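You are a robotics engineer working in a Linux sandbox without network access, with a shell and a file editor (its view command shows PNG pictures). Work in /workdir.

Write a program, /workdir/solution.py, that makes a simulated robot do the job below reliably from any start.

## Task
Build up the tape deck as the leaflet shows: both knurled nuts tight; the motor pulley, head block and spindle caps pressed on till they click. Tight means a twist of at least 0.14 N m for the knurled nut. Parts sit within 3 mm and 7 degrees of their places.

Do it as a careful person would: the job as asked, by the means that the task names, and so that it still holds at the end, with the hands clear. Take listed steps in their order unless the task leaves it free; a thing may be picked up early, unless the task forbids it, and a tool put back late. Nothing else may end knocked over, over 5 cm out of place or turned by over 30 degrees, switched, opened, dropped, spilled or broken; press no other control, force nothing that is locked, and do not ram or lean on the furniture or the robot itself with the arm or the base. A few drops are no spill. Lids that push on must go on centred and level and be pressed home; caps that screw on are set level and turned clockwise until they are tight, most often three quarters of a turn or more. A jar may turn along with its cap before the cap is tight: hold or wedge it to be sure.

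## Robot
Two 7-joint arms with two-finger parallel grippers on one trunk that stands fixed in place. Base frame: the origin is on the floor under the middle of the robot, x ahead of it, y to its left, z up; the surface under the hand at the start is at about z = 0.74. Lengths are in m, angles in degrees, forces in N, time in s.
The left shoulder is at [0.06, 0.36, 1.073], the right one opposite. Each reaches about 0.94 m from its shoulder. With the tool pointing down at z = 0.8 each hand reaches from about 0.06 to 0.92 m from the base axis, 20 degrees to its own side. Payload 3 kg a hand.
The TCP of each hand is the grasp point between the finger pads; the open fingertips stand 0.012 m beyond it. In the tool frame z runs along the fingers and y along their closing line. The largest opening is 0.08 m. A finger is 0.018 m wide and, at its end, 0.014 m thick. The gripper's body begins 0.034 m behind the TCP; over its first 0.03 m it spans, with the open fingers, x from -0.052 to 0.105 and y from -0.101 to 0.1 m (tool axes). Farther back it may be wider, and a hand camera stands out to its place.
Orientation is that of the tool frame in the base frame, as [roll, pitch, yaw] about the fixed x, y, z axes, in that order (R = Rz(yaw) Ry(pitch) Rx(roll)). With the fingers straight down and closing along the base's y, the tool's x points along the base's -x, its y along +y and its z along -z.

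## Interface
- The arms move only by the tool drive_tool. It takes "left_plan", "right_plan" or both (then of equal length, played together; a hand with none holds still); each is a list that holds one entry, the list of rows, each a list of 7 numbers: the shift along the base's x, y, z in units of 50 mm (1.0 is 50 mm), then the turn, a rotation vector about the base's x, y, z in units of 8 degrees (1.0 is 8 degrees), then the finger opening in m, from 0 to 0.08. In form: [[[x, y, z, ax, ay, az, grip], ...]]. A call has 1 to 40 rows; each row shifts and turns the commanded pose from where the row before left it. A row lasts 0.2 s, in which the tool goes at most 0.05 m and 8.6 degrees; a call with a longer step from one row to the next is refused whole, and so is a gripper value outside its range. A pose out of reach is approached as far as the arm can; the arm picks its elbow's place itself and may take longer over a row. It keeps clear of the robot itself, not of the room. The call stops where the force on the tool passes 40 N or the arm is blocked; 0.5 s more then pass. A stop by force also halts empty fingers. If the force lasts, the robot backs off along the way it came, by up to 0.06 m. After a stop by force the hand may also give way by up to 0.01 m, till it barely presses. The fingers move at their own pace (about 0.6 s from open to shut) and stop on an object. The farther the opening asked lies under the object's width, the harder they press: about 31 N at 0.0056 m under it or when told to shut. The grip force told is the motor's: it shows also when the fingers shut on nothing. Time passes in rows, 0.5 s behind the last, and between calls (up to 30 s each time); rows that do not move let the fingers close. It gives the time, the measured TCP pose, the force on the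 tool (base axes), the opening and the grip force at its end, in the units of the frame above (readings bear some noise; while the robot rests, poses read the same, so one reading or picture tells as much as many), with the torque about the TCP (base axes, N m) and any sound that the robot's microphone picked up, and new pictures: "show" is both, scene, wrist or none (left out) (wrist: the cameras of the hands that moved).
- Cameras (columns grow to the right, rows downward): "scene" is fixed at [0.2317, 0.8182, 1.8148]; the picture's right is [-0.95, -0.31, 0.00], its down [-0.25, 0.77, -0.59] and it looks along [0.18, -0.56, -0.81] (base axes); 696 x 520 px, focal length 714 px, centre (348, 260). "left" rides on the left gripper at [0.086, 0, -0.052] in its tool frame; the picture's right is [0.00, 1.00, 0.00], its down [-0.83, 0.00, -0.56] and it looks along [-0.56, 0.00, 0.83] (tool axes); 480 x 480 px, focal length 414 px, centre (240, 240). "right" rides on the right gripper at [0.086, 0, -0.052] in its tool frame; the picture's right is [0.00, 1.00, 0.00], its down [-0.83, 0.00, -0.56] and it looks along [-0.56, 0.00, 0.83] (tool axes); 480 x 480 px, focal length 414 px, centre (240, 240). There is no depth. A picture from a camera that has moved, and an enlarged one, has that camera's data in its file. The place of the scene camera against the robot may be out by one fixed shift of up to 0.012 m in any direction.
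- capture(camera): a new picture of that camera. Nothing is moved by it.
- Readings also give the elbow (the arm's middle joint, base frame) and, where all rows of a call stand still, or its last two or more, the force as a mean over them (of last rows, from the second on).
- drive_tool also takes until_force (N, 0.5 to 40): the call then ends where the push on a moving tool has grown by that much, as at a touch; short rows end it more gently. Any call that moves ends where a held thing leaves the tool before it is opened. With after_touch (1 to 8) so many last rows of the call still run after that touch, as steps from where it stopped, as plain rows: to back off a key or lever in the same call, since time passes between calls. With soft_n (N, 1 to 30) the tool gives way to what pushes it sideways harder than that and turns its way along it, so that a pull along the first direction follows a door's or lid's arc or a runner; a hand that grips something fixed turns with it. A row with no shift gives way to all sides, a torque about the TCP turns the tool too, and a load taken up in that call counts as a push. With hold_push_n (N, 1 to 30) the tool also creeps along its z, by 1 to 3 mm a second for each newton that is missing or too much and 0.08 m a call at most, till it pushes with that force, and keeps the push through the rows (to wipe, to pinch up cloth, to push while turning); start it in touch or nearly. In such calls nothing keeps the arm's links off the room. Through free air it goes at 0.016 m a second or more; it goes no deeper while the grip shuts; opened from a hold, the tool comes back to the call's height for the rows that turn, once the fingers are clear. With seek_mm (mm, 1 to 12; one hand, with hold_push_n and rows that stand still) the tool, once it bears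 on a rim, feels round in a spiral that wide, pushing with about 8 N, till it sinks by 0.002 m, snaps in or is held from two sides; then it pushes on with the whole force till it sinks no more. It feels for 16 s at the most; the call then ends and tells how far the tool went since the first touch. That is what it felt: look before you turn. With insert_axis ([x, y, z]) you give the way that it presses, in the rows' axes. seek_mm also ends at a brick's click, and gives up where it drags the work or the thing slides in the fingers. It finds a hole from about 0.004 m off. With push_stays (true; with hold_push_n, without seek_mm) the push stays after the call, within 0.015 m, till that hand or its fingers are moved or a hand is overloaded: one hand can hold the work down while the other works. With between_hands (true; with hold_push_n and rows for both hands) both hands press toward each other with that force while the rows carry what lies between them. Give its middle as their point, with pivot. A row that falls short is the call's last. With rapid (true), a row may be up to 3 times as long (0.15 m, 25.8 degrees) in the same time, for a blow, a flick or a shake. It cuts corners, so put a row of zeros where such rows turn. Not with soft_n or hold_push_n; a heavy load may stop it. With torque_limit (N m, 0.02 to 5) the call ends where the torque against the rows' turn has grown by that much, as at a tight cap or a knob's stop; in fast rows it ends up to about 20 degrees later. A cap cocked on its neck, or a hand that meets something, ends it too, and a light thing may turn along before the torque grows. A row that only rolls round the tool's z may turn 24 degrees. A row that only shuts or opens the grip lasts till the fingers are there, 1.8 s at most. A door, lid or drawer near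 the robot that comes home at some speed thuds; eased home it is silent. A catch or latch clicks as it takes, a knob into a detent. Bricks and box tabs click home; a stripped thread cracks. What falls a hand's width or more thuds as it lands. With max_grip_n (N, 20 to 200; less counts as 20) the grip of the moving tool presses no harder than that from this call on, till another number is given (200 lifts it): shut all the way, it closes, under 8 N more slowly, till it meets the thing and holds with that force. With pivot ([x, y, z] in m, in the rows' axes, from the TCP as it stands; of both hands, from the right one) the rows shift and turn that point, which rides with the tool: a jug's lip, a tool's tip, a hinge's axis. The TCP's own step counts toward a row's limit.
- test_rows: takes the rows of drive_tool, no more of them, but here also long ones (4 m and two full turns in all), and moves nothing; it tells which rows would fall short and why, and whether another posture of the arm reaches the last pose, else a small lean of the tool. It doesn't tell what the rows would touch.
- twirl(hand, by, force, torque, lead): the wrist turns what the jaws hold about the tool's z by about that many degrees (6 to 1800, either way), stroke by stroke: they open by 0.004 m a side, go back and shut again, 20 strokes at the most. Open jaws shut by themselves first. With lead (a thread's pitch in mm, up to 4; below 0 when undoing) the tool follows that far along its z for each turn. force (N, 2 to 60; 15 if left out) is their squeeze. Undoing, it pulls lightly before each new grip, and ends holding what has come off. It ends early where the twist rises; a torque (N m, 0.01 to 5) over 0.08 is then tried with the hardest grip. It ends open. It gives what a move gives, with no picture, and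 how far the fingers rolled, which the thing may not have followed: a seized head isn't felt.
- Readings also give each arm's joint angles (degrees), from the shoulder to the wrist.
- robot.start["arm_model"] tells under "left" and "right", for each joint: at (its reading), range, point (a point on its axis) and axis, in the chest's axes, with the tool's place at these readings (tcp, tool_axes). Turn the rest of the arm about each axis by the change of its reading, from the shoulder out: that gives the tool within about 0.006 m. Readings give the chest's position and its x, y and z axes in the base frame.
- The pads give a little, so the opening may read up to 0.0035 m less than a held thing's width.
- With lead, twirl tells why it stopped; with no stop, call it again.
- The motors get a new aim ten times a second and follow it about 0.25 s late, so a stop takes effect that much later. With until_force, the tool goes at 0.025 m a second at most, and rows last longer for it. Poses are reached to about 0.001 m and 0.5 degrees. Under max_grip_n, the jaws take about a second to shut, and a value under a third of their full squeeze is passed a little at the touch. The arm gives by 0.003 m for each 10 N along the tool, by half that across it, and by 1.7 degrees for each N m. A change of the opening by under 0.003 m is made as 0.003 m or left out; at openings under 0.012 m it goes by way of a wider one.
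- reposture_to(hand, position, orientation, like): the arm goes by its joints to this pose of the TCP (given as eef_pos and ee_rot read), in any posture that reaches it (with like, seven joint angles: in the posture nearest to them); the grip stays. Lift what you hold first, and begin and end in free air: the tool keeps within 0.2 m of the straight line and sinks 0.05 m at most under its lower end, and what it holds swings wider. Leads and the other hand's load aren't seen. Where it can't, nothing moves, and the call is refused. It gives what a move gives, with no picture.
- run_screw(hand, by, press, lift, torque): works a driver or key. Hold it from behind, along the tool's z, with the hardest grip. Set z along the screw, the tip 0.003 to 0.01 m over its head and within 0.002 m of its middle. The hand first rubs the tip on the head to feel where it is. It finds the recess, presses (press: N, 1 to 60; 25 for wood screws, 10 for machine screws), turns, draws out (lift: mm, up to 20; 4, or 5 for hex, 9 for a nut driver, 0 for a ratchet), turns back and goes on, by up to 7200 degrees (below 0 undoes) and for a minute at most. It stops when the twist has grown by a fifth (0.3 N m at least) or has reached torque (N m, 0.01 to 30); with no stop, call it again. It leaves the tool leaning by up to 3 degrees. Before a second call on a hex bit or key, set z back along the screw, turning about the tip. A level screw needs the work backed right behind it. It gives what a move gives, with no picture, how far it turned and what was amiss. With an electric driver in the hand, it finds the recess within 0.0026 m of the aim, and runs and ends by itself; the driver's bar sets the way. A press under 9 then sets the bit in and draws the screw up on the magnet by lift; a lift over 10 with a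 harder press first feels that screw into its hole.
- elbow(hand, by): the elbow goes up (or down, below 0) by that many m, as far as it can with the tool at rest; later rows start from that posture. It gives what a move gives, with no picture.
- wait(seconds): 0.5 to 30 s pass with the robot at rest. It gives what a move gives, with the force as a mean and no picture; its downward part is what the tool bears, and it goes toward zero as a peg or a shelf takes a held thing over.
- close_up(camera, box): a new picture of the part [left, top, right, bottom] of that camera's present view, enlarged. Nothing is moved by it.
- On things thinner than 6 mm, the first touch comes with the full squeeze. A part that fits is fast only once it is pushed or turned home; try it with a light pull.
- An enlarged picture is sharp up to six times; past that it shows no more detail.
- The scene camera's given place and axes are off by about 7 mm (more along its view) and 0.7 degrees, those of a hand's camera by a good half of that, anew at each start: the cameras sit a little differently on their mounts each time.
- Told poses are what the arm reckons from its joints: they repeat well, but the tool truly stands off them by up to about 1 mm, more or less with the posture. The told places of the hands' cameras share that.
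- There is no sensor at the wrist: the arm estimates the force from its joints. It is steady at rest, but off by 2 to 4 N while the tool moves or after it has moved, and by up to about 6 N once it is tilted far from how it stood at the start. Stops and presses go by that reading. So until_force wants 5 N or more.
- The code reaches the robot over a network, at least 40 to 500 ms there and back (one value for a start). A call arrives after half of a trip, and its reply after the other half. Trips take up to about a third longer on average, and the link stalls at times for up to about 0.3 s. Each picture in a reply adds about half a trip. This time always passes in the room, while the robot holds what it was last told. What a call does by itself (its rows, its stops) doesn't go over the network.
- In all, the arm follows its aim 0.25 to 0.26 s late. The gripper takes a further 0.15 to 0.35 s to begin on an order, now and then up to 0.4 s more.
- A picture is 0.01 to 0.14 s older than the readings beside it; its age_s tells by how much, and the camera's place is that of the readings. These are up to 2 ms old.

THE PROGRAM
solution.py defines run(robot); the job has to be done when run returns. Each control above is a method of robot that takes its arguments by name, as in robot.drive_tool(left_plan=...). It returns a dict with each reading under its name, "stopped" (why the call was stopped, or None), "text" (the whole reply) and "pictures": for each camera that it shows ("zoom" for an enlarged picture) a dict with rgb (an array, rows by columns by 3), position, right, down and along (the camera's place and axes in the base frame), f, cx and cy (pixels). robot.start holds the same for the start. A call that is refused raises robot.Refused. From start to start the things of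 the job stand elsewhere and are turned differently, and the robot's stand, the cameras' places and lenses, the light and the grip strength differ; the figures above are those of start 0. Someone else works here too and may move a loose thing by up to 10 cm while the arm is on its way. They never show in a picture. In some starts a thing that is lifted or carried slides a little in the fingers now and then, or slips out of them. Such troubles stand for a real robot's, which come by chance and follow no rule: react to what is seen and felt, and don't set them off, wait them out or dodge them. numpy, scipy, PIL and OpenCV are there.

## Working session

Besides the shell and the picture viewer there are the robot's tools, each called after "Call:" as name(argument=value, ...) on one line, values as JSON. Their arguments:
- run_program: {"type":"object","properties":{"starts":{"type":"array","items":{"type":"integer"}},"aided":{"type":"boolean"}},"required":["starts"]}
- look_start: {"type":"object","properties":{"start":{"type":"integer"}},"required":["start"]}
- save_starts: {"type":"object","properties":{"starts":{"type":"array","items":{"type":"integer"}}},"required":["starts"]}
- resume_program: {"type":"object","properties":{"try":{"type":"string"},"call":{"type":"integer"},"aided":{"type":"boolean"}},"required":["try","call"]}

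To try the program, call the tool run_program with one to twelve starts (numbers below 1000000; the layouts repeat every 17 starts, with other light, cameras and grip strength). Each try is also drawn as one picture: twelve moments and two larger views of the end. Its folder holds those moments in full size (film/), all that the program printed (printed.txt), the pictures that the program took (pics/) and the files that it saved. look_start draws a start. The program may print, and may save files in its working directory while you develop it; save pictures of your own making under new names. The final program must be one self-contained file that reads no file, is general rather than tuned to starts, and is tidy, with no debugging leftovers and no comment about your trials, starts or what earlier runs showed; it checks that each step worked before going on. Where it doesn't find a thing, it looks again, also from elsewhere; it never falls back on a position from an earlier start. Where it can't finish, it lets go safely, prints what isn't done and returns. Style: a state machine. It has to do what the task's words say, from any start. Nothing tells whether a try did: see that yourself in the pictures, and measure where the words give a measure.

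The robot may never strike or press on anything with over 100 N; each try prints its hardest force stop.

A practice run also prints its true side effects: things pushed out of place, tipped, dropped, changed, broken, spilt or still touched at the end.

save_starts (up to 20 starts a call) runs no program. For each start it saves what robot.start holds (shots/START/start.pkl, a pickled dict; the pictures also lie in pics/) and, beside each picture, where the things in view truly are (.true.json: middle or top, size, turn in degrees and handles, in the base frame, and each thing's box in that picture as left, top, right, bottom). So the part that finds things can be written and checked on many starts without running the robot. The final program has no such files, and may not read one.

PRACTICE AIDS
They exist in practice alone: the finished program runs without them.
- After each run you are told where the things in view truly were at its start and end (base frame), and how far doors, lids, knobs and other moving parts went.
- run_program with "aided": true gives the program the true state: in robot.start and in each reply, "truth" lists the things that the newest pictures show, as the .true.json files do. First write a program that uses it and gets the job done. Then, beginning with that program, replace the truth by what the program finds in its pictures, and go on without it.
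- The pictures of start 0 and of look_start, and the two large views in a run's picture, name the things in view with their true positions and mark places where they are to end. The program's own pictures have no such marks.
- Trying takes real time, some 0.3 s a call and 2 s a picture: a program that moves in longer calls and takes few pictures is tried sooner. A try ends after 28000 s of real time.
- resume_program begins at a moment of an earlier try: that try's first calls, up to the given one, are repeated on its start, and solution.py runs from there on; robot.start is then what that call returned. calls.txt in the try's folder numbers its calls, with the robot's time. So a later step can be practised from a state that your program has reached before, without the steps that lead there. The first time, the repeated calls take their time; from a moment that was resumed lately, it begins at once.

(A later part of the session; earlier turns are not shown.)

```bash
cd /workdir && cat src/a_geom.py src/b_shape.py src/c_models.py
```

```text
"""Builds up the tape deck with a two-armed robot.

The hand cameras fit models of the deck and its parts to picture edges. A state machine takes
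the parts in the leaflet's order: find, stand upright if need be, pick, fit on, fasten, check.
"""
from contextlib import suppress
from copy import copy
from dataclasses import dataclass, field, replace
from enum import Enum, auto
from functools import cache, cached_property, lru_cache, partial
from itertools import islice, product

import cv2
import numpy as np
from scipy.spatial import Delaunay
from scipy.spatial.transform import Rotation

MM = 1e-3
DEG = np.pi / 180
X, Y, Z = np.eye(3)
HANDS = ("left", "right")


# ---------------------------------------------------------------- geometry

def unit(v):
    v = np.asarray(v, float)
    return v / np.maximum(np.linalg.norm(v, axis=-1, keepdims=True), 1e-12)


def turn(vector):
    """Rotation matrix of a rotation vector."""
    return cv2.Rodrigues(np.asarray(vector, float))[0]


def turn_vector(matrix):
    return Rotation.from_matrix(matrix).as_rotvec()


def turn_between(a, b):
    """The shortest rotation that takes direction a to direction b."""
    axis = np.cross(a, b)
    size = np.linalg.norm(axis)
    if size < 1e-9:
        axis = unit(np.cross(a, X if abs(a[0]) < 0.9 else Y))
        return np.eye(3) if a @ b > 0 else turn(axis * np.pi)
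    return turn(axis / size * np.arctan2(size, a @ b))


def angle_between(a, b):
    return float(np.arccos(np.clip(unit(a) @ unit(b), -1, 1)))


def wrap(angle):
    return (angle + np.pi) % (2 * np.pi) - np.pi


def frame(rotation=None, place=(0, 0, 0)):
    pose = np.eye(4)
    if rotation is not None:
        pose[:3, :3] = rotation
    pose[:3, 3] = place
    return pose


def invert(pose):
    return frame(pose[:3, :3].T, -pose[:3, :3].T @ pose[:3, 3])


def apply(pose, points):
    return np.asarray(points, float) @ pose[:3, :3].T + pose[:3, 3]


def shifted(pose, by):
    return frame(pose[:3, :3], pose[:3, 3] + by)


def nudged(pose, twist):
    """The pose shifted by twist[:3] and turned about its own origin by twist[3:]."""
    return frame(turn(twist[3:]) @ pose[:3, :3], pose[:3, 3] + twist[:3])


def twist_between(start, end):
    return np.r_[end[:3, 3] - start[:3, 3], turn_vector(end[:3, :3] @ start[:3, :3].T)]


def tilt_of(pose):
    return angle_between(pose[:3, 2], Z)


def yaw_of(pose):
    return float(np.arctan2(pose[1, 0], pose[0, 0]))


def spread(low, high, step):
    """Middles of equal pieces, none longer than step, between low and high."""
    count = max(1, int(np.ceil(abs(high - low) / step - 1e-9)))
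    return low + (high - low) * (np.arange(count) + 0.5) / count


# ---------------------------------------------------------------- shapes

class Shape:
    """A rigid thing as its edges, its coloured skin and the solids that hide what lies behind.

    Shapes are put together from sizes in mm and answer in m.
    """

    def __init__(self, step):
        self.step = step
        self.edges = np.zeros((0, 14))   # point, tangent, two face normals, rounding, length
        self.walls = np.zeros((0, 7))    # axis point, radius, normal (outward, upward), length
        self.skin = np.zeros((0, 6))     # point, normal
        self.colours = np.zeros(0, "U8")
        self.tubes = np.zeros((0, 6))    # x, y, outer radius, inner radius, bottom, top
        self.boxes = np.zeros((0, 6))    # low corner, high corner

    def _add_edges(self, points, tangent, first, second, length, rounding=0.0):
        rows = np.zeros((len(points), 14))
        rows[:, 0:3], rows[:, 3:6] = np.asarray(points) * MM, tangent
        rows[:, 6:9], rows[:, 9:12] = first, second
        rows[:, 12], rows[:, 13] = rounding * MM, length * MM
        self.edges = np.vstack([self.edges, rows])

    def _add_skin(self, points, normals, colour):
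        rows = np.zeros((len(points), 6))
        rows[:, :3], rows[:, 3:] = np.asarray(points) * MM, normals
        self.skin = np.vstack([self.skin, rows])
        self.colours = np.r_[self.colours, [colour] * len(rows)]

    def _around(self, radius, step, least):
        angles = spread(0, 2 * np.pi, min(step / max(radius, 1e-6), 2 * np.pi / least))
        return np.c_[np.cos(angles), np.sin(angles), np.zeros(len(angles))]

    def ring(self, middle, radius, first=(0, 1), second=(0, 1), weight=1.0):
        """A level circular edge; the two face normals are given as (outward, upward)."""
        out = self._around(radius, self.step, 14)
        self._add_edges(np.array(middle) + radius * out, np.cross(Z, out),
                        first[0] * out + first[1] * Z, second[0] * out + second[1] * Z,
                        weight * 2 * np.pi * radius / len(out))
        return self

    def line(self, start, end, first, second, rounding=0.0, weight=1.0):
        """A straight edge between two faces; a rounded one is given by its core line."""
        start, end = np.array(start, float), np.array(end, float)
        length = np.linalg.norm(end - start)
        along = spread(0, 1, self.step / length)[:, None]
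        self._add_edges(start + along * (end - start), unit(end - start), first, second,
                        weight * length / len(along), rounding)
        return self

    def loop(self, corners, normal):
        """A closed figure drawn on a face."""
        for start, end in zip(corners, corners[1:] + corners[:1]):
            self.line(start, end, normal, normal)
        return self

    def patch(self, low, high, normal, colour):
        """A flat coloured rectangle."""
        axes = [spread(a, b, 2 * self.step) for a, b in zip(low, high)]
        self._add_skin(np.stack(np.meshgrid(*axes), -1).reshape(-1, 3), normal, colour)
        return self

    def lathe(self, profile, at=(0, 0, 0), bore=0.0):
        """A round body. Its profile, (radius, height, colour onward), runs out, up and back in."""
        at = np.array(at, float)
        corners = np.array([corner[:2] for corner in profile], float)
        sides = np.diff(corners, axis=0)
        lengths = np.linalg.norm(sides, axis=1)
        normals = np.c_[sides[:, 1], -sides[:, 0]] / lengths[:, None]
        for i, (radius, height) in enumerate(corners):
            before, after = max(i - 1, 0), min(i, len(sides) - 1)
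            if radius > 0:
                crowded = min(lengths[before], lengths[after]) < 1.2
                self.ring(at + height * Z, radius, normals[before], normals[after],
                          0.6 if crowded else 1.0)
        for i, (side, length, normal) in enumerate(zip(sides, lengths, normals)):
            if normal[0] > 0.3:
                spots = corners[i] + spread(0, 1, 0.7 * self.step / length)[:, None] * side
                rows = [(*(at + h * Z) * MM, r * MM, *normal, length / len(spots) * MM)
                        for r, h in spots]
                self.walls = np.vstack([self.walls, rows])
                tube = (at[0], at[1], corners[i:i + 2, 0].min() - 0.15, bore,
                        at[2] + corners[i, 1] + 0.02, at[2] + corners[i + 1, 1] - 0.02)
                self.tubes = np.vstack([self.tubes, np.array(tube) * MM])
            if len(profile[i]) > 2 and length > 1.2:
                for radius, height in corners[i] + spread(0, 1, 2 * self.step / length)[:, None] * side:
                    out = self._around(radius, 2 * self.step, 6)
                    self._add_skin(at + radius * out + height * Z,
                                   normal[0] * out + normal[1] * Z, profile[i][2])
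        return self

    def prism(self, corners, bottom, top, upright_edges=True):
        """The edges of an upright prism over anticlockwise corners."""
        corners = np.c_[np.array(corners, float), np.zeros(len(corners))]
        ends = np.roll(corners, -1, axis=0)
        normals = unit(np.cross(ends - corners, Z))
        for i, (start, end) in enumerate(zip(corners, ends)):
            self.line(start + top * Z, end + top * Z, normals[i], Z)
            if bottom < top:
                self.line(start + bottom * Z, end + bottom * Z, normals[i], -Z)
                if upright_edges:
                    self.line(start + bottom * Z, start + top * Z, normals[i - 1], normals[i])
        return self

    def block(self, low, high, rounding=0.0, colour=None):
        """A box with sharp or rounded edges."""
        low, high = np.array(low, float), np.array(high, float)
        core, axes = np.array([low + rounding, high - rounding]), np.eye(3)
        for a, b, c in ((0, 1, 2), (1, 2, 0), (2, 0, 1)):
            for i, j in ((0, 0), (0, 1), (1, 0), (1, 1)):
                start = core[i, b] * axes[b] + core[j, c] * axes[c]
                self.line(start + core[0, a] * axes[a], start + core[1, a] * axes[a],
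                          (2 * i - 1) * axes[b], (2 * j - 1) * axes[c], rounding)
            for side, face in ((-1, low), (1, high)) if colour else ():
                corners = core.copy()
                corners[:, a] = face[a]
                self.patch(corners[0], corners[1], side * axes[a], colour)
        return self.solid(low + 0.3 * rounding, high - 0.3 * rounding)

    def solid(self, low, high):
        """A box that only hides things."""
        self.boxes = np.vstack([self.boxes, np.r_[np.array(low) + 0.1, np.array(high) - 0.1] * MM])
        return self

    def joined(self, other, offset):
        """This shape with another one set on it."""
        shape, (x, y, z) = Shape(self.step), offset
        shape.edges = np.vstack([self.edges, other.edges + np.r_[offset, np.zeros(11)]])
        shape.walls = np.vstack([self.walls, other.walls + np.r_[offset, np.zeros(4)]])
        shape.tubes = np.vstack([self.tubes, other.tubes + (x, y, 0, 0, z, z)])
        shape.boxes = np.vstack([self.boxes, other.boxes + np.r_[offset, offset]])
        return shape

    @cached_property
    def hulls(self):
        """The corners of each solid."""
        around = self._around(1, 1, 20)
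        return [np.array(list(product(*box.reshape(2, 3).T))) for box in self.boxes] + [
            np.vstack([(x, y, z) + radius * around for z in (bottom, top)])
            for x, y, radius, _, bottom, top in self.tubes]

    def hides(self, points, eye):
        """Which of the points lie behind this shape, seen from the eye."""
        rays = eye - points
        rays = np.where(np.abs(rays) < 1e-9, 1e-9, rays)
        hidden = np.zeros(len(points), bool)
        if len(self.tubes):
            x, y, outer, inner, bottom, top = self.tubes.T
            ends = (bottom - points[:, 2:]) / rays[:, 2:], (top - points[:, 2:]) / rays[:, 2:]
            near, far = np.maximum(np.minimum(*ends), 0), np.minimum(np.maximum(*ends), 1)
            dx, dy, rx, ry = points[:, :1] - x, points[:, 1:2] - y, rays[:, :1], rays[:, 1:2]
            closest = np.minimum(np.maximum(-(dx * rx + dy * ry) / (rx * rx + ry * ry), near), far)
            at_closest, at_near, at_far = (np.hypot(dx + t * rx, dy + t * ry)
                                           for t in (closest, near, far))
            hidden |= ((near < far) & (at_closest < outer)
                       & (np.maximum(at_near, at_far) > inner)).any(1)
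        if len(self.boxes):
            ends = [(corner - points[:, None]) / rays[:, None]
                    for corner in (self.boxes[:, :3], self.boxes[:, 3:])]
            near, far = np.minimum(*ends).max(2), np.maximum(*ends).min(2)
            hidden |= (np.maximum(near, 0) < np.minimum(far, 1)).any(1)
        return hidden

    def outline(self, eye):
        """Points, tangents and lengths of the edges and silhouettes that the eye sees."""
        edges = self.edges
        sight = unit(eye - edges[:, :3])
        first, second = ((sight * edges[:, k:k + 3]).sum(1) > 0.03 for k in (6, 9))
        shown = np.where(edges[:, 12] > 0, first != second, first | second)
        edges, sight = edges[shown], sight[shown]
        outward = unit(np.cross(edges[:, 3:6], sight))
        outward *= np.sign((outward * (edges[:, 6:9] + edges[:, 9:12])).sum(1))[:, None]
        rows = [np.c_[edges[:, :3] + edges[:, 12:13] * outward, edges[:, 3:6], edges[:, 13]]]
        offset = eye - self.walls[:, :3]
        radius, out, up, length = self.walls[:, 3:].T
        cosine = (radius - up * offset[:, 2] / out) / np.maximum(np.hypot(*offset[:, :2].T), 1e-9)
        for side in (-1, 1):
            angle = np.arctan2(offset[:, 1], offset[:, 0]) + side * np.arccos(np.clip(cosine, -1, 1))
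            radial = np.c_[np.cos(angle), np.sin(angle), np.zeros(len(angle))]
            rows.append(np.c_[self.walls[:, :3] + radius[:, None] * radial,
                              out[:, None] * Z - up[:, None] * radial, length][np.abs(cosine) < 1])
        rows = np.vstack(rows)
        rows = rows[~self.hides(rows[:, :3], eye)]
        return rows[:, :3], rows[:, 3:6], rows[:, 6]

    def surface(self, eye):
        """Points and colours of the skin that faces the eye."""
        facing = (unit(eye - self.skin[:, :3]) * self.skin[:, 3:]).sum(1) > 0.25
        points, colours = self.skin[facing, :3], self.colours[facing]
        shown = ~self.hides(points, eye)
        return points[shown], colours[shown]


# ---------------------------------------------------------------- the things, measured in mm

TABLE = 0.7407      # as the arms reckon it, which sag a little

# The camera on its nominal mount, in the tool frame.
CAMERA = frame(np.c_[Y, unit((-0.8269, 0, -0.5623)), unit((-0.5623, 0, 0.8269))], (0.086, 0, -0.052))


def finger_poses(tool, opening):
    """Frames in the middle of both gripping faces; the second finger is the first, mirrored."""
    return (tool @ frame(None, (0, opening / 2, 0)),
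            tool @ frame(np.diag([1.0, -1.0, 1.0]), (0, -opening / 2, 0)))


FINGER_SHADE = Shape(1).solid((-10.5, -2, -7), (10.5, 15.5, 13)).solid((-12, 5, -40), (12, 28, -4))

# The deck's frame lies in the middle of its foot; y points to the reels.
DECK_TOP = 36.0
PINS = {  # x, y, radius and height of the post, height of the pin
    "flywheel": (22, -39, 6, 2, 28), "idler": (22, 7.2, 6, 4, 26), "motor": (22, 33.4, 7, 3, 15),
    "stud 1": (-86, -47, 7, 22, 38), "stud 2": (86, -47, 7, 22, 38),
    "guide 1": (-113, -2, 6, 27, 48), "guide 2": (113, -2, 6, 27, 48),
    "reel 1": (-84, 53, 8, 18, 54), "reel 2": (84, 53, 8, 18, 54),
}


def pin_profile(foot, tip, radius=2.45):
    return [(radius, foot, "steel"), (radius, tip - 0.85), (radius - 0.85, tip), (0, tip)]


def deck_shape():
    shape = Shape(2.0).prism([(-125.6, -84.2), (125.6, -84.2), (125.6, 84.2), (-125.6, 84.2)],
                             DECK_TOP, DECK_TOP)
    shape.edges[:, 13] *= 0.4
    for name, (x, y, radius, post, tip) in PINS.items():
        if name.startswith("stud"):
            angles = np.arange(6) * np.pi / 3 + np.pi / 2
            shape.prism(np.c_[x + radius * np.cos(angles), y + radius * np.sin(angles)],
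                        DECK_TOP, DECK_TOP + post)
            shape.tubes = np.vstack([shape.tubes, np.array(
                [x, y, 0.84 * radius, 0, DECK_TOP + 0.02, DECK_TOP + post - 0.02]) * MM])
            shape.lathe(pin_profile(post, tip), (x, y, DECK_TOP))
        else:
            shape.lathe([(radius, 0, "brass"), (radius, post, "brass")] + pin_profile(post, tip),
                        (x, y, DECK_TOP))
    for x, y in ((119.2, 76.8), (-119.2, 76.8), (119.2, -76.8), (-119.2, -76.8), (5, 50.9), (39, 50.9)):
        shape.ring((x, y, DECK_TOP + 0.2), 2.4)
    return shape.solid((-127, -85, 0), (127, 85, DECK_TOP - 0.2))


DECK = deck_shape()


def head_block_shape():
    shape = Shape(1.2).block((-17.85, -8.85, 0), (17.85, 8.85, 21.8), 1.5, "black")
    for side, seam in ((-1, 10.9), (1, 12)):
        shape.line((-17, 8.85, seam), (17, 8.85, seam), Y, Y, weight=0.5)
        for x in (-17.85, 17.85):
            shape.line((x, -8, seam), (x, 8, seam), unit(x * X), unit(x * X), weight=0.5)
        shape.block((9 * side - 5.6, -12.95, 5.2), (9 * side + 5.6, -8, 17.2), 0.8, "steel")
        shape.ring((11 * side, 0, 0), 2.6, (0, -1), (0, -1))
    shape.loop([(-15, -7.25, 21.8), (15, -7.25, 21.8), (15, -4.05, 21.8), (-15, -4.05, 21.8)], Z)
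    shape.colours[(shape.skin[:, 5] > 0.9) & (np.abs(shape.skin[:, 1] + 5.6 * MM) < 1.8 * MM)] = "yellow"
    return shape


PLATE_TOP = 5.0
PINCH_PIN, HEAD_PINS = (22, -8), ((-43, 11), (-21, 11))


def plate_shape():
    corners = [(92.2 * sx + 5.8 * np.cos(angle), 16.2 * sy + 5.8 * np.sin(angle))
               for k, (sx, sy) in enumerate(((1, 1), (-1, 1), (-1, -1), (1, -1)))
               for angle in (k + np.linspace(0, 1, 4)) * np.pi / 2]
    shape = Shape(2.0).prism(corners, 0, PLATE_TOP, upright_edges=False)
    shape.solid((-97, -21.7, 0), (97, 21.7, PLATE_TOP))
    shape.patch((-96, -22, PLATE_TOP), (96, 22, PLATE_TOP), Z, "blue")
    for x, y, radius in ((-86, 0, 2.8), (86, 0, 2.8), (22, 8, 5.6)):
        shape.ring((x, y, PLATE_TOP), radius)
    shape.lathe(pin_profile(0, 21), (*PINCH_PIN, PLATE_TOP))
    for pin in HEAD_PINS:
        shape.lathe(pin_profile(0, 9, 1.9), (*pin, PLATE_TOP))
    return shape


@dataclass(eq=False)
class Grip:
    """Where the fingers can take a part: along a line midway between two faces."""
    width: float
    start: np.ndarray
    end: np.ndarray
    across: np.ndarray = None   # the way that the fingers shut; any, about a round part

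    @cached_property
    def line(self):
        """Points on the line, one for each mm."""
        along = spread(0, 1, MM / np.linalg.norm(self.end - self.start))[:, None]
        return self.start + along * (self.end - self.start)


def grip(width, start, end, across=None):
    return Grip(width * MM, np.array(start) * MM, np.array(end) * MM, across)


@dataclass(eq=False)
class Kind:
    """A kind of part. Its frame lies in the middle of its foot as it is to stand on the deck."""
    name: str
    shape: Shape
    height: float
    grips: tuple = ()
    topple: float = 0.0     # the tilt from which it no longer falls back onto its foot
    round: bool = True
    reversible: bool = False

    @property
    def middle(self):
        return self.height / 2 * Z

    @cached_property
    def points(self):
        return self.shape.edges[:, :3]

    @cached_property
    def radius(self):
        return float(np.linalg.norm(self.points[:, :2], axis=1).max())

    def tilt(self, upward):
        """Its tilt when its axis has this upward part."""
        return np.arccos(np.clip(np.abs(upward) if self.reversible else upward, -1, 1))


def turned_part(name, step, topple, waists, profile, reversible=False):
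    """A round part. The fingers take it by a waist, (lowest z, highest z, width), or by its ends."""
    shape, height = Shape(step).lathe([(2.7, 0.9), *profile], bore=profile[-1][0]), profile[-1][1]
    grips = [grip(width, low * Z, high * Z) for low, high, width in waists]
    grips.append(grip(height, (-3.5, 0, height / 2), (3.5, 0, height / 2), Z))
    return Kind(name, shape, height * MM, tuple(grips), topple * DEG, reversible=reversible)


PULLEY = turned_part("motor pulley", 0.8, 35, ((14.5, 23.5, 12), (0.5, 13, 15.8)), [
    (3.3, 0, "brass"), (7.4, 0), (7.9, 0.5, "brass"), (7.9, 12.9), (6.1, 14, "brass"), (6.1, 23.2),
    (5.4, 23.9, "brass"), (0, 23.9)])
FLYWHEEL = turned_part("flywheel", 1.5, 70, ((16, 45, 9.8), (0, 14, 54.6)), [
    (3.7, 0, "brass"), (27.3, 0, "brass"), (27.3, 14.2, "brass"), (21.7, 14.2, "brass"),
    (11.8, 14.2, "brass"), (4.9, 14.2, "steel"), (4.9, 28.3, "steel"), (4.9, 45), (3.9, 46, "steel"),
    (0, 46)])
IDLER = turned_part("idler wheel", 1.2, 66, ((9.5, 19.5, 13.8), (1, 8, 34.4)), [
    (3.7, 0, "steel"), (11.5, 0, "black"), (16.2, 0), (17.2, 1, "black"), (17.2, 7.8),
    (16.2, 8.8, "black"), (11.5, 8.8, "steel"), (6.9, 8.8, "steel"), (6.9, 19.5), (6.4, 20, "steel"),
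    (2.6, 20)])
NUT = turned_part("knurled nut", 0.8, 33, ((5, 14, 18),), [
    (3.2, 0, "steel"), (5.6, 0, "steel"), (5.6, 5.3, "steel"), (9.3, 5.3, "steel"), (9.3, 13.4),
    (8.8, 14, "steel"), (2.75, 14)])
NUT_PITCH = 0.8 * MM
PINCH = turned_part("pinch roller", 0.9, 45, ((1, 17, 20.2),), [
    (3.7, 0), (4.6, 0, "black"), (9.4, 0), (10.1, 0.7, "black"), (10.1, 17.3), (9.4, 18, "black"),
    (4.6, 18, "brass"), (2.6, 18)], reversible=True)
GUIDE = turned_part("guide roller", 0.8, 40, ((0, 18, 15.6),), [
    (3.5, 0, "white"), (7.85, 0, "white"), (7.85, 4.5), (6.7, 5.5, "white"), (6.7, 12.4),
    (7.85, 13.4, "white"), (7.85, 17.9, "white"), (3.35, 17.9)], reversible=True)
REEL = turned_part("reel table", 1.5, 70, ((13.5, 25.5, 13.8), (0, 12, 49.2)), [
    (3.7, 0, "white"), (24.1, 0), (24.7, 0.6, "white"), (24.7, 11.5), (24.15, 12, "white"),
    (22.75, 12.4, "green"), (10.75, 12.4, "white"), (6.9, 12, "white"), (6.9, 25.3), (6.4, 25.8, "white"),
    (2.75, 25.8)])
CAP = turned_part("spindle cap", 0.8, 40, ((0, 13, 15),), [
    (3.5, 0, "red"), (7.55, 0, "red"), (7.55, 9.2, "red"), (7.55, 12.8, "red"), (4.05, 15.9, "red"), (0, 15.9)])
HEAD = Kind("head block", head_block_shape(), 21.8 * MM,
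            (grip(36, 2 * Z, 20 * Z, X), grip(21.9, (0, -1.95, 5.5), (0, -1.95, 16), Y)), 37 * DEG, False)
PLATE = Kind("head plate", plate_shape(), PLATE_TOP * MM,
             (grip(44, (-45, 0, 2.5), (45, 0, 2.5), Y), grip(4.9, (*PINCH_PIN, 7), (*PINCH_PIN, 25))), 70 * DEG, False)
SMALL_KINDS = (PULLEY, FLYWHEEL, IDLER, NUT, PINCH, GUIDE, REEL, CAP, HEAD)


@dataclass(eq=False)
class Seat:
    """A part's place on the deck."""
    kind: Kind
    place: np.ndarray       # of its foot, in the deck's frame
    rise: float             # how far above that it is clear of the pins
    rest: float             # how far above that it rests till it is pressed or screwed on
    clicks: bool = False
    screws: bool = False


def seat(kind, at, height, rise, rest=0.0, **fastening):
    return Seat(kind, np.array([*at[:2], DECK_TOP + height]) * MM, rise * MM, rest * MM, **fastening)


SEATS = (  # in the leaflet's order
    seat(PULLEY, PINS["motor"], 3, 12, 2, clicks=True), seat(FLYWHEEL, PINS["flywheel"], 2, 26),
    seat(IDLER, PINS["idler"], 4, 22), seat(PLATE, (0, -47), 22, 26),
    *(seat(NUT, PINS[name], 27, 11, 5, screws=True) for name in ("stud 1", "stud 2")),
    seat(PINCH, (22, -55), 27, 21), seat(HEAD, (-32, -36), 27, 9, 1, clicks=True),
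    *(seat(GUIDE, PINS[name], 27, 21) for name in ("guide 1", "guide 2")),
    *(seat(REEL, PINS[name], 18, 36) for name in ("reel 1", "reel 2")),
    *(seat(CAP, PINS[name], 44, 10, 1.5, clicks=True) for name in ("reel 1", "reel 2")),
)


def board_shape(pegs, bars=()):
    shape = Shape(3.0).block((-155, -85, 0), (155, 85, BOARD_TOP), colour="wood")
    shape.step = 1.0
    for peg in pegs:
        shape.lathe([(1.8, 0, "wood"), (1.8, 7, "wood"), (0, 7)], (*peg, BOARD_TOP))
    for x in bars:
        shape.block((x - 5, 0, BOARD_TOP), (x + 5, 70, BOARD_TOP + 12), colour="wood")
    return shape


BOARD_TOP = 10.0
PLAIN_BOARD = board_shape(())
BOARDS = (board_shape([(-45, -45), (10, -45), (65, -45), (120, -45), (135, 35)]),
          board_shape([(-115, -45), (-55, -45), (110, -45)], (-60, 60)))


def leaflet_shape():
    """The leaflet's frame lies in the middle of its foot line; its printed face looks along -x."""
    shape = Shape(4.0)
    heights = [*range(0, 130, 10), *range(130, 313, 26)]
    for low, high in zip(heights, heights[1:]):
        shape.solid((0.5, -212, low - 0.2), (90, 212, high))
    for height, half_width in ((0, 210), (7, 203), (93, 203)):
        shape.line((0, -half_width, height), (0, half_width, height), -X, -X)
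    for y in (-210, -203, 203, 210):
        shape.line((0, y, 0), (0, y, 200), -X, -X)
    return shape


LEAFLET, LEAFLET_LEAN = leaflet_shape(), frame(turn(32 * DEG * Y))

# Till the bench is known, the hands stay above this.
UNSEEN = Shape(1).solid((200, -700, 0), (760, 700, 150)).solid((760, -700, 0), (1200, 700, 280))

# Well beside the boards other things may stand; the hands stay above them.
CLUTTER = Shape(1).solid((-350, 235, 0), (450, 600, 90))

# Ranges of log(red / green), log(green / blue) and brightness under the lights that occur.
COLOURS = {
    "black": ((0.03, 0.32), (0.03, 0.34), (0, 95)), "blue": ((-0.8, 0.05), (-0.6, -0.03), (20, 255)),
    "brass": ((0.12, 0.6), (0.58, 2.0), (20, 255)), "green": ((-0.4, -0.02), (0.2, 0.5), (40, 200)),
    "red": ((0.55, 3.0), (-0.1, 0.7), (15, 255)), "steel": ((-0.06, 0.25), (-0.06, 0.31), (50, 255)),
    "white": ((-0.06, 0.24), (-0.06, 0.32), (110, 255)), "yellow": ((0.0, 0.22), (0.42, 1.5), (90, 255)),
    "wood": ((0.15, 0.45), (0.28, 0.7), (60, 255)),
}
```

```bash
cd /workdir && cat src/d_fit.py src/e_search.py
```

```text
# ---------------------------------------------------------------- fitting shapes to pictures

EDGE_CONTRAST = 0.035
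BLACK_LEVEL = 24
MOUNT_FREEDOM = np.r_[3 * MM, 3 * MM, 6 * MM, np.full(3, 0.5 * DEG)]


@dataclass(eq=False)
class Mount:
    """How a hand's camera truly sits, against where it is told to sit."""
    error: np.ndarray = field(default_factory=frame)


class View:
    """One picture, with the pose of its camera and of the fingers in front of it."""

    def __init__(self, picture, mount, opening):
        self.rgb = np.ascontiguousarray(picture["rgb"])
        self.f, self.middle = picture["f"], np.array([picture["cx"], picture["cy"]]) - 0.5
        u, _, vt = np.linalg.svd(np.c_[picture["right"], picture["down"], picture["along"]])
        self.told = frame(u @ vt, picture["position"])
        self.mount, self.opening = mount, opening
        self._levels = {}

    @property
    def pose(self):
        return self.told @ self.mount.error

    @property
    def tool(self):
        return self.told @ invert(CAMERA)

    @property
    def eye(self):
        return self.pose[:3, 3]

    def taken_from(self, tool):
        """The same picture, had the tool stood there."""
        view = copy(self)
        view.told = tool @ CAMERA
        return view

    def project(self, points):
        """Pixels and depths of points in the base frame."""
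        local = apply(invert(self.pose), points)
        depth = np.maximum(local[..., 2], 1e-3)
        return self.middle + self.f * local[..., :2] / depth[..., None], depth

    def inside(self, pixels, border=0.0):
        size = np.array(self.rgb.shape[1::-1]) - 1
        return ((pixels >= border) & (pixels <= size - border)).all(-1)

    def finger_blockers(self):
        return [(FINGER_SHADE, pose) for pose in finger_poses(self.tool, self.opening)]

    def open_to(self, points, blockers=()):
        """Which points are hidden neither by the fingers nor by the blockers, (shape, pose)."""
        shown = np.ones(len(points), bool)
        for shape, pose in [*blockers, *self.finger_blockers()]:
            local = invert(pose)
            shown &= ~shape.hides(apply(local, points), apply(local, self.eye))
        return shown

    def mask(self, blockers, height):
        """255 for the pixels that the fingers and the blockers leave free above that height."""
        mask = np.full(self.rgb.shape[:2], 255, np.uint8)
        for shape, pose in [*blockers, *self.finger_blockers()]:
            for corners in (apply(pose, hull) for hull in shape.hulls):
                if corners[:, 2].max() > height:
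                    pixels = self.project(corners)[0].clip(-2e4, 2e4)
                    cv2.fillConvexPoly(mask, cv2.convexHull(pixels.astype(np.int32)), 0)
        return mask

    def level(self, blur):
        """The picture, blurred by about so many pixels."""
        key = int(round(2 * np.log2(max(blur, 0.7))))
        if key not in self._levels:
            self._levels[key] = cv2.GaussianBlur(self.rgb, (0, 0), 2 ** (key / 2))
        return self._levels[key]


def sample(image, pixels):
    return cv2.remap(image, pixels.astype(np.float32), None, cv2.INTER_LINEAR,
                     borderMode=cv2.BORDER_REPLICATE).astype(np.float32)


@dataclass
class Trace:
    """A shape's outline in one view."""
    points: np.ndarray      # in the base frame
    pixels: np.ndarray
    normals: np.ndarray     # across the outline, in the picture
    across: np.ndarray      # the same direction in the base frame
    lengths: np.ndarray     # of outline that each point stands for, in m
    scale: np.ndarray       # m per pixel


def trace(shape, pose, view, blockers=()):
    points, tangents, lengths = shape.outline(apply(invert(pose), view.eye))
    points, tangents = apply(pose, points), tangents @ pose[:3, :3].T
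    pixels, depth = view.project(points)
    across = np.cross(tangents, unit(points - view.eye))
    foreshortening = np.linalg.norm(across, axis=1)
    keep = view.inside(pixels, 2) & (foreshortening > 0.15) & (depth > 0.02)
    keep[keep] = view.open_to(points[keep], blockers)
    across = unit(across[keep])
    flat = across @ view.pose[:3, :2]
    size = np.linalg.norm(flat, axis=1)
    return Trace(points[keep], pixels[keep], flat / size[:, None], across,
                 (lengths * foreshortening)[keep], depth[keep] * size / view.f)


def edges_near(view, line, reach):
    """The three clearest picture edges across each point of a trace: offsets in m, strengths."""
    scale = float(np.median(line.scale))
    step = max(0.6, reach / scale / 9)
    count = max(4, int(np.ceil(reach / scale / step))) + 2
    steps = np.arange(-count, count + 1) * step
    image = view.level(0.8 * step)
    pixels = line.pixels[:, None] + steps[:, None] * line.normals[:, None]
    along = line.normals[:, None, ::-1] * (1, -1) * max(1.3 * step, min(4.0, 0.25 * MM / scale))
    before, middle, after = (sample(image, pixels + k * along) for k in (-1, 0, 1))
    profile = (before + middle + after) / 3
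    rise, brightness = profile[:, 2:] - profile[:, :-2], profile[:, 2:-2] + BLACK_LEVEL
    slope = np.linalg.norm(rise, axis=2)
    left, centre, right = slope[:, :-2], slope[:, 1:-1], slope[:, 2:]
    contrast = np.linalg.norm(rise[:, 1:-1] / brightness, axis=2)
    sideways = np.linalg.norm((after - before)[:, 2:-2] / brightness, axis=2) * step / np.linalg.norm(along[0])
    strength = contrast ** 2 / (contrast ** 2 + EDGE_CONTRAST ** 2 + 4 * sideways ** 2)
    strength *= (centre > left) & (centre >= right) & view.inside(pixels[:, 2:-2])
    offsets = steps[2:-2] + step * 0.5 * (right - left) / np.maximum(2 * centre - left - right, 1e-6)
    best = np.argsort(-strength * (1 + contrast), axis=1)[:, :3]
    strength = np.take_along_axis(strength, best, 1)
    offsets = np.take_along_axis(offsets, best, 1) * (strength > 0)
    return offsets * line.scale[:, None], strength


@dataclass
class Fit:
    pose: np.ndarray
    support: float          # share of the outline that lies on picture edges
    length: float           # of the outline in view, in m
    shifts: np.ndarray      # by which each view would have the thing elsewhere

    @property
    def evidence(self):
        return (self.support - 0.4) * self.length


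def refine(shape, pose, views, reaches, freedom, blockers=(), slack=0.5 * MM, pivot=(0, 0, 0), mounts=()):
    """Draws a pose onto the picture edges, searching ever less far (reaches, in m).

    freedom is how far the pose may be off along and about each base axis, turning about
    the pivot; slack is how far the views may disagree with each other. The given camera mounts
    are corrected as well.
    """
    to_shape = frame(None, -np.array(pivot))
    pose = start = pose @ invert(to_shape)
    count = len(views)
    shifts = np.zeros((count, 3))
    first_mount = 6 + 3 * count
    stiffness = np.diag(np.r_[np.asarray(freedom, float), np.full(3 * count, slack),
                              np.tile(MOUNT_FREEDOM, len(mounts))] ** -2.0)
    support = length = 0.0
    for reach in reaches:
        rows = []
        for i, view in enumerate(views):
            line = trace(shape, shifted(pose, shifts[i]) @ to_shape, view, blockers)
            if len(line.points) < 4:
                continue
            slopes = np.zeros((len(line.points), len(stiffness)))
            slopes[:, :3] = slopes[:, 6 + 3 * i:9 + 3 * i] = line.across
            slopes[:, 3:6] = np.cross(line.points - pose[:3, 3] - shifts[i], line.across)
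            sight = line.points.mean(0) - view.eye
            size_doubt = sight * (0.15 * line.scale[0] + 0.03 * MM) / np.linalg.norm(line.points.std(0))
            stiffness[6 + 3 * i:9 + 3 * i, 6 + 3 * i:9 + 3 * i] = np.linalg.inv(
                slack ** 2 * np.eye(3) + np.outer(size_doubt, size_doubt))
            if view.mount in mounts:
                column = first_mount + 6 * mounts.index(view.mount)
                slopes[:, column:column + 6] = -np.c_[
                    line.across @ view.told[:3, :3],
                    np.cross(line.points - view.eye, line.across) @ view.told[:3, :3]]
            rows.append((slopes, *edges_near(view, line, reach), line.lengths,
                         np.hypot(0.45 * line.scale, 0.1 * MM)))
        if not rows:
            return Fit(pose @ to_shape, 0.0, 0.0, shifts)
        slopes, offsets, strength, lengths, noise = (np.concatenate(part) for part in zip(*rows))
        so_far = np.concatenate([twist_between(start, pose), shifts.ravel(),
                                 *(twist_between(frame(), mount.error) for mount in mounts)])
        step = np.zeros(len(so_far))
        for width in reach * np.geomspace(0.6, 0.15, 6):
            blur = np.maximum(noise, width)[:, None]
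            match = strength * np.exp(-0.5 * ((offsets - (slopes @ step)[:, None]) / blur) ** 2)
            match /= match.sum(1, keepdims=True) + 0.15
            weights = match.sum(1) * lengths / (4 * MM) / blur[:, 0] ** 2
            aims = (match * offsets).sum(1) / np.maximum(match.sum(1), 1e-9)
            step = np.linalg.solve(slopes.T @ (weights[:, None] * slopes) + stiffness,
                                   slopes.T @ (weights * aims) - stiffness @ so_far)
        pose, shifts = nudged(pose, step[:6]), shifts + step[6:first_mount].reshape(-1, 3)
        for mount, twist in zip(mounts, step[first_mount:].reshape(-1, 6)):
            mount.error = nudged(mount.error, twist)
        misses = (offsets - (slopes @ step)[:, None]) / (2 * noise[:, None])
        length = float(lengths.sum())
        support = float((strength * np.exp(-0.5 * misses ** 2)).max(1) @ lengths) / length
    return Fit(pose @ to_shape, support, length, shifts)


# ---------------------------------------------------------------- searching pictures

DIRECTIONS = 12
ROUGH_FREEDOM = np.r_[np.full(3, 4 * MM), np.full(3, 12 * DEG)]


class Grid:
    """Square cells over a piece of a level plane."""

    def __init__(self, low, high, cell):
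        self.low, self.cell = np.array(low[:2], float), cell
        self.size = tuple(np.round((np.array(high[:2]) - self.low) / cell).astype(int) + 1)

    def index(self, points):
        return np.rint((np.asarray(points)[..., :2] - self.low) / self.cell).astype(int)

    def place(self, index):
        return self.low + np.asarray(index) * self.cell

    def points(self, height):
        x, y = (low + self.cell * np.arange(count) for low, count in zip(self.low, self.size))
        return np.stack(np.broadcast_arrays(x[:, None], y[None, :], height), -1)


def laid_flat(view, grid, height, blockers=()):
    """The view's logarithm laid on a level plane, and which cells it shows."""
    pixels, depth = view.project(grid.points(height))
    blur = 0.5 * grid.cell * view.f / float(np.median(depth))
    return (np.log(sample(view.level(blur), pixels) + BLACK_LEVEL),
            (sample(view.mask(blockers, height), pixels) > 250) & view.inside(pixels, 1))


def edge_maps(flat, contrast, tolerance):
    """For each direction, how clear an edge across it lies within tolerance cells of each cell."""
    dx, dy = (cv2.Sobel(flat, cv2.CV_32F, k, 1 - k, scale=0.25) for k in (0, 1))
    xx, xy, yy = (dx * dx).sum(2), (dx * dy).sum(2), (dy * dy).sum(2)
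    power = xx + yy
    cosine, sine = (xx - yy) / (power + 1e-9), 2 * xy / (power + 1e-9)
    strength = power / (power + contrast ** 2)
    maps = []
    for angle in np.arange(DIRECTIONS) * 2 * np.pi / DIRECTIONS:
        agreement = np.maximum(cosine * np.cos(angle) + sine * np.sin(angle), 0).astype(np.float32)
        maps.append(cv2.dilate(strength * agreement ** 3, np.ones((2 * tolerance + 1,) * 2)))
    return np.array(maps)


def direction_of(tangents):
    """The number of the edge map for each of these level tangents."""
    across = np.arctan2(tangents[..., 0], -tangents[..., 1])
    return np.rint(across / np.pi * DIRECTIONS).astype(int) % DIRECTIONS


def peaks(values, count, apart):
    """The cells of the highest local peaks."""
    values = values.astype(np.float32)
    cells = np.argwhere(values >= cv2.dilate(values, np.ones((2 * apart + 1,) * 2)))
    return [tuple(cell) for cell in cells[np.argsort(-values[tuple(cells.T)])[:count]]]


def find_figures(views, area, height, strokes, yaws, count):
    """The likeliest poses of a level figure of strokes, (start, end, weight), at that height."""
    points, tangents, weights = (np.array(column) for column in zip(*(
        (start + s * (end - start), end - start, weight) for start, end, weight in strokes
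        for s in spread(0, 1, 15 * MM / np.linalg.norm(end - start)))))
    size = np.linalg.norm(points, axis=1).max()
    grid = Grid(area[0] - size, area[1] + size, 3 * MM)
    maps = np.zeros((DIRECTIONS, *grid.size), np.float32)
    for view in views:
        flat, shown = laid_flat(view, grid, height)
        maps = np.maximum(maps, edge_maps(flat, 0.15, 1) * shown)
    maps -= maps.mean(0)
    border = int(size / grid.cell)
    rows, columns = np.array(grid.size) - 2 * border - 2
    best, best_yaw = np.full((rows, columns), -np.inf), np.zeros((rows, columns))
    for yaw in yaws:
        rotation = turn(yaw * Z)
        cells = np.rint((points @ rotation.T)[:, :2] / grid.cell).astype(int) + border + 1
        score = sum(weight * maps[k, i:i + rows, j:j + columns] for weight, k, (i, j)
                    in zip(weights.astype(np.float32), direction_of(tangents @ rotation.T), cells))
        best_yaw[score > best] = yaw
        best = np.maximum(best, score)
    return [frame(turn(best_yaw[cell] * Z), (*grid.place(np.add(cell, border + 1)), height))
            for cell in peaks(best, count, 8)]


def find_rectangles(views, area, top, half_sides, count):
    """The likeliest poses of a thing with a rectangular top; each also turned half round."""
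    corners = np.array([(1, 1, 0), (-1, 1, 0), (-1, -1, 0), (1, -1, 0)]) * (*half_sides, 0) * MM
    strokes = [(start, end, 1) for start, end in zip(corners, np.roll(corners, 1, 0))]
    return [pose @ frame(turn(yaw * Z)) for pose in find_figures(
        views, area, top, strokes, np.arange(-90, 90, 1.5) * DEG, count) for yaw in (0, np.pi)]


def colour_fit(rgb, ranges):
    """How well these picture values lie within the ranges of a colour, from 0 to 1."""
    red, green, blue = np.moveaxis(np.log(rgb + 12), -1, 0)
    values = np.stack([red - green, green - blue, rgb.mean(-1)], -1)
    outside = np.maximum(np.maximum(ranges[..., 0] - values, values - ranges[..., 1]), 0)
    return np.exp(-0.5 * ((outside / (0.06, 0.08, 22)) ** 2).sum(-1))


def colour_share(shape, poses, views, blockers):
    """How much of a shape's skin has its colours in these views, each with its own pose."""
    fits = []
    for pose, view in zip(poses, views):
        points, colours = shape.surface(apply(invert(pose), view.eye))
        points = apply(pose, points)
        pixels = view.project(points)[0]
        shown = view.inside(pixels) & view.open_to(points, blockers)
        if shown.any():
            ranges = np.array([COLOURS[colour] for colour in colours[shown]])
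            fits.extend(colour_fit(sample(view.level(1), pixels[None, shown])[0], ranges))
    return float(np.mean(fits)) if fits else 0.0


def busy_spots(views, grid, height, blockers, count):
    """Places on a level plane where edges of several directions meet."""
    total, seen = np.zeros(grid.size, np.float32), np.zeros(grid.size, np.float32)
    for view in views:
        flat, shown = laid_flat(view, grid, height, blockers)
        shown = cv2.erode(shown.astype(np.uint8), np.ones((5, 5)))
        dx, dy = (cv2.Sobel(flat, cv2.CV_32F, k, 1 - k, scale=0.25) for k in (0, 1))
        xx, xy, yy = (dx * dx).sum(2), (dx * dy).sum(2), (dy * dy).sum(2)
        xx, xy, yy = (cv2.GaussianBlur(shown * part / (xx + yy + 0.2 ** 2), (0, 0), 6 * MM / grid.cell)
                      for part in (xx, xy, yy))
        total += shown * (xx + yy - np.hypot(xx - yy, 2 * xy))
        seen += shown
    busy = cv2.GaussianBlur(total / np.maximum(seen, 1), (0, 0), 2)
    return [grid.place(cell) for cell in peaks(busy, count, int(9 * MM / grid.cell)) if busy[cell] > 0.04]


@cache
def attitudes(kind):
    """The ways that a kind may lie: rotations, and how high its middle then is."""
    def turned(tips, count):
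        return [turn(yaw * Z) @ turn(np.array(tip) * DEG)
                for tip in tips for yaw in np.arange(count) * 2 * np.pi / count]

    if not kind.round:
        rotations = turned([0 * X, 90 * X, -90 * X, 180 * X, 90 * Y, -90 * Y], 24) + turned(
            [27 * X, -27 * X, 27 * Y, -27 * Y], 18)
    elif kind.reversible:
        rotations = turned([0 * X], 1) + turned([35 * X, 60 * X], 10) + turned([90 * X], 24)[:12]
    else:
        rotations = (turned([0 * X, 180 * X], 1) + turned([28 * X, 58 * X, 120 * X, 148 * X], 12)
                     + turned([90 * X], 24))
    rotations = np.array(rotations)
    return rotations, -((kind.points - kind.middle) @ rotations[:, 2].T).min(0)


@cache
def aspect(kind, polar, azimuth):
    """A fixed number of outline and skin points, about the middle, as seen from that way (degrees)."""
    eye = kind.middle + 0.3 * turn(azimuth * DEG * Z) @ turn(polar * DEG * Y) @ Z
    points, tangents, lengths = kind.shape.outline(eye)
    lengths = lengths * np.linalg.norm(np.cross(tangents, unit(eye - points)), axis=1)
    chosen = np.searchsorted(np.cumsum(lengths), spread(0, lengths.sum(), lengths.sum() / 48))
    skin, colours = kind.shape.surface(eye)
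    some = np.linspace(0, len(skin) - 1, 16).astype(int)
    names = list(COLOURS)
    return (np.r_[points[chosen], skin[some]] - kind.middle, tangents[chosen],
            [names.index(colour) for colour in colours[some]], lengths.sum())


def worth(support, colour):
    """What a mm of outline counts for, when so much of edges and colours agrees."""
    return support * (0.35 + 0.65 * colour) - 0.27


class Patch:
    """The views of the surroundings of a spot, laid flat, to try parts in all attitudes there."""

    def __init__(self, views, spot, radius, ground, blockers):
        self.spot, self.ground, self.level = np.array(spot[:2]), ground, ground + 10 * MM
        self.grid = Grid(self.spot - radius - 65 * MM, self.spot + radius + 65 * MM, MM)
        self.reach = int(radius / MM)
        self.views, self.windows = views, []
        ranges = np.array(list(COLOURS.values()), np.float32)[:, None, None]
        for view in views:
            flat, shown = laid_flat(view, self.grid, self.level, blockers)
            colours = colour_fit(np.exp(flat[::2, ::2]) - BLACK_LEVEL, ranges).repeat(2, 1).repeat(2, 2)
            maps = np.r_[np.where(shown, edge_maps(flat, 0.14, 1), 0.35),
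                         np.where(shown, colours[:, :flat.shape[0], :flat.shape[1]], 0.6)]
            self.windows.append(np.lib.stride_tricks.sliding_window_view(
                (255 * maps).astype(np.uint8), (2 * self.reach + 1,) * 2, (1, 2)))

    def guesses(self, kind, count):
        """The best (worth, pose) for a kind of part, each in another attitude."""
        rotations, heights = attitudes(kind)
        middles = np.c_[np.tile(self.spot, (len(heights), 1)), self.ground + heights]
        total = 0.0
        for view, windows in zip(self.views, self.windows):
            sight = np.einsum("hji,hj->hi", rotations, unit(view.eye - middles))
            polar = np.rint(np.arccos(sight[:, 2].clip(-1, 1)) / (10 * DEG)).astype(int) * 10
            azimuth = np.arctan2(sight[:, 1], sight[:, 0])
            spin = Rotation.from_rotvec((azimuth * kind.round)[:, None] * Z).as_matrix()
            azimuth = np.rint(azimuth / (20 * DEG)).astype(int) * 20 * (not kind.round)
            points, tangents, colours, lengths = (
                np.array(column) for column in zip(*map(partial(aspect, kind), polar, azimuth)))
            to_base = (rotations @ spin).transpose(0, 2, 1)
            rays, tangents = points @ to_base + middles[:, None] - view.eye, tangents @ to_base
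            rays = rays / rays[..., 2:]
            tangents = tangents - rays[:, :tangents.shape[1]] * tangents[..., 2:]
            cells = self.grid.index(view.eye + rays * (self.level - view.eye[2])) - self.reach
            cells = cells.clip(0, windows.shape[1] - 1)
            found = windows[np.c_[direction_of(tangents), DIRECTIONS + colours], cells[..., 0], cells[..., 1]]
            support, colour = (part.sum(1, dtype=np.uint16) / np.float32(255 * part.shape[1])
                               for part in np.split(found, [tangents.shape[1]], 1))
            total = total + worth(support, colour) * np.sqrt(lengths)[:, None, None]
        best = total.reshape(len(total), -1).max(1) / len(self.views)
        guesses = []
        for i in np.argsort(-best)[:count]:
            offset = (np.array(np.unravel_index(total[i].argmax(), total[i].shape)) - self.reach) * MM
            guesses.append((best[i], frame(rotations[i], middles[i] + (*offset, 0) - rotations[i] @ kind.middle)))
        return guesses


@dataclass(eq=False)
class Sighting:
    kind: Kind
    pose: np.ndarray
    support: float = 0.0
    colour: float = 0.0
    length: float = 0.0     # of its outline in one view
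    spare: bool = False     # it is faint, or better sightings make up the number of such parts

    @property
    def middle(self):
        return apply(self.pose, self.kind.middle)

    @property
    def worth(self):
        return worth(self.support, self.colour) * np.sqrt(self.length)

    @property
    def sure(self):
        """Whether a close view bears it out."""
        return self.support > 0.47 and self.colour > 0.4

    @property
    def tilt(self):
        return float(self.kind.tilt(self.pose[2, 2]))

    def covers(self, spot):
        return np.linalg.norm(self.middle[:2] - spot[:2]) < self.kind.radius + 4 * MM

    def is_like(self, other):
        """Whether both are of one kind in about one attitude."""
        turned = self.pose[:3, :3].T @ other.pose[:3, :3]
        return self.kind is other.kind and (self.kind.tilt(turned[2, 2]) if self.kind.round
                                            else np.linalg.norm(turn_vector(turned))) < 20 * DEG

    def overlaps(self, other):
        return (PLATE not in (self.kind, other.kind) and
                np.linalg.norm(self.middle - other.middle) < 0.6 * (self.kind.radius + other.kind.radius))


def examine(kind, pose, views, blockers, freedom, reaches=(3, 2, 1.3, 0.9), slack=0.6 * MM):
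    """Fits a part to the views, turning it about its middle, and judges the result."""
    fit = refine(kind.shape, pose, views, np.array(reaches) * MM, freedom, blockers,
                 slack=slack, pivot=kind.middle)
    colour = colour_share(kind.shape, [shifted(fit.pose, shift) for shift in fit.shifts], views, blockers)
    return Sighting(kind, fit.pose, fit.support, colour, fit.length / len(views))


def locate(kind, pose, views, blockers, freedom):
    """Where views from one posture of the arm have a part that is near this pose."""
    reaches = (8, 5, 3.5, 2.5, 1.5, 1, 0.7, 0.5)
    return max((examine(kind, pose, views, blockers, freedom, reaches[first:], 0.08 * MM) for first in (4, 2, 0)),
               key=lambda seen: seen.support)


def views_of(place, views, blockers, count):
    """The nearest views that show the place and what is close around it."""
    around = place + 9 * MM * np.r_[np.eye(3), -np.eye(3)[:2]]
    shown = [(view.inside(view.project(around)[0], 4) & view.open_to(around, blockers)).mean() for view in views]
    order = sorted(range(len(views)), key=lambda i: (-shown[i], np.linalg.norm(views[i].eye - place)))
    return [views[i] for i in order[:count] if shown[i] >= max(0.4, max(shown) - 0.3)]


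def recognise(kinds, views, spot, radius, ground, blockers, tries):
    """Sightings of these kinds around a spot, the best first."""
    views = views_of(np.r_[spot[:2], ground + 8 * MM], views, blockers, 3)
    if not views:
        return []
    patch = Patch(views, spot, radius, ground, blockers)
    guesses = sorted(((score, kind, pose) for kind in kinds for score, pose in patch.guesses(kind, tries[1])),
                     key=lambda guess: -guess[0])
    sightings = [examine(kind, pose, views, blockers, ROUGH_FREEDOM)
                 for score, kind, pose in guesses[:tries[0]] if score > 0.02]
    return sorted(sightings, key=lambda sighting: -sighting.worth)
```

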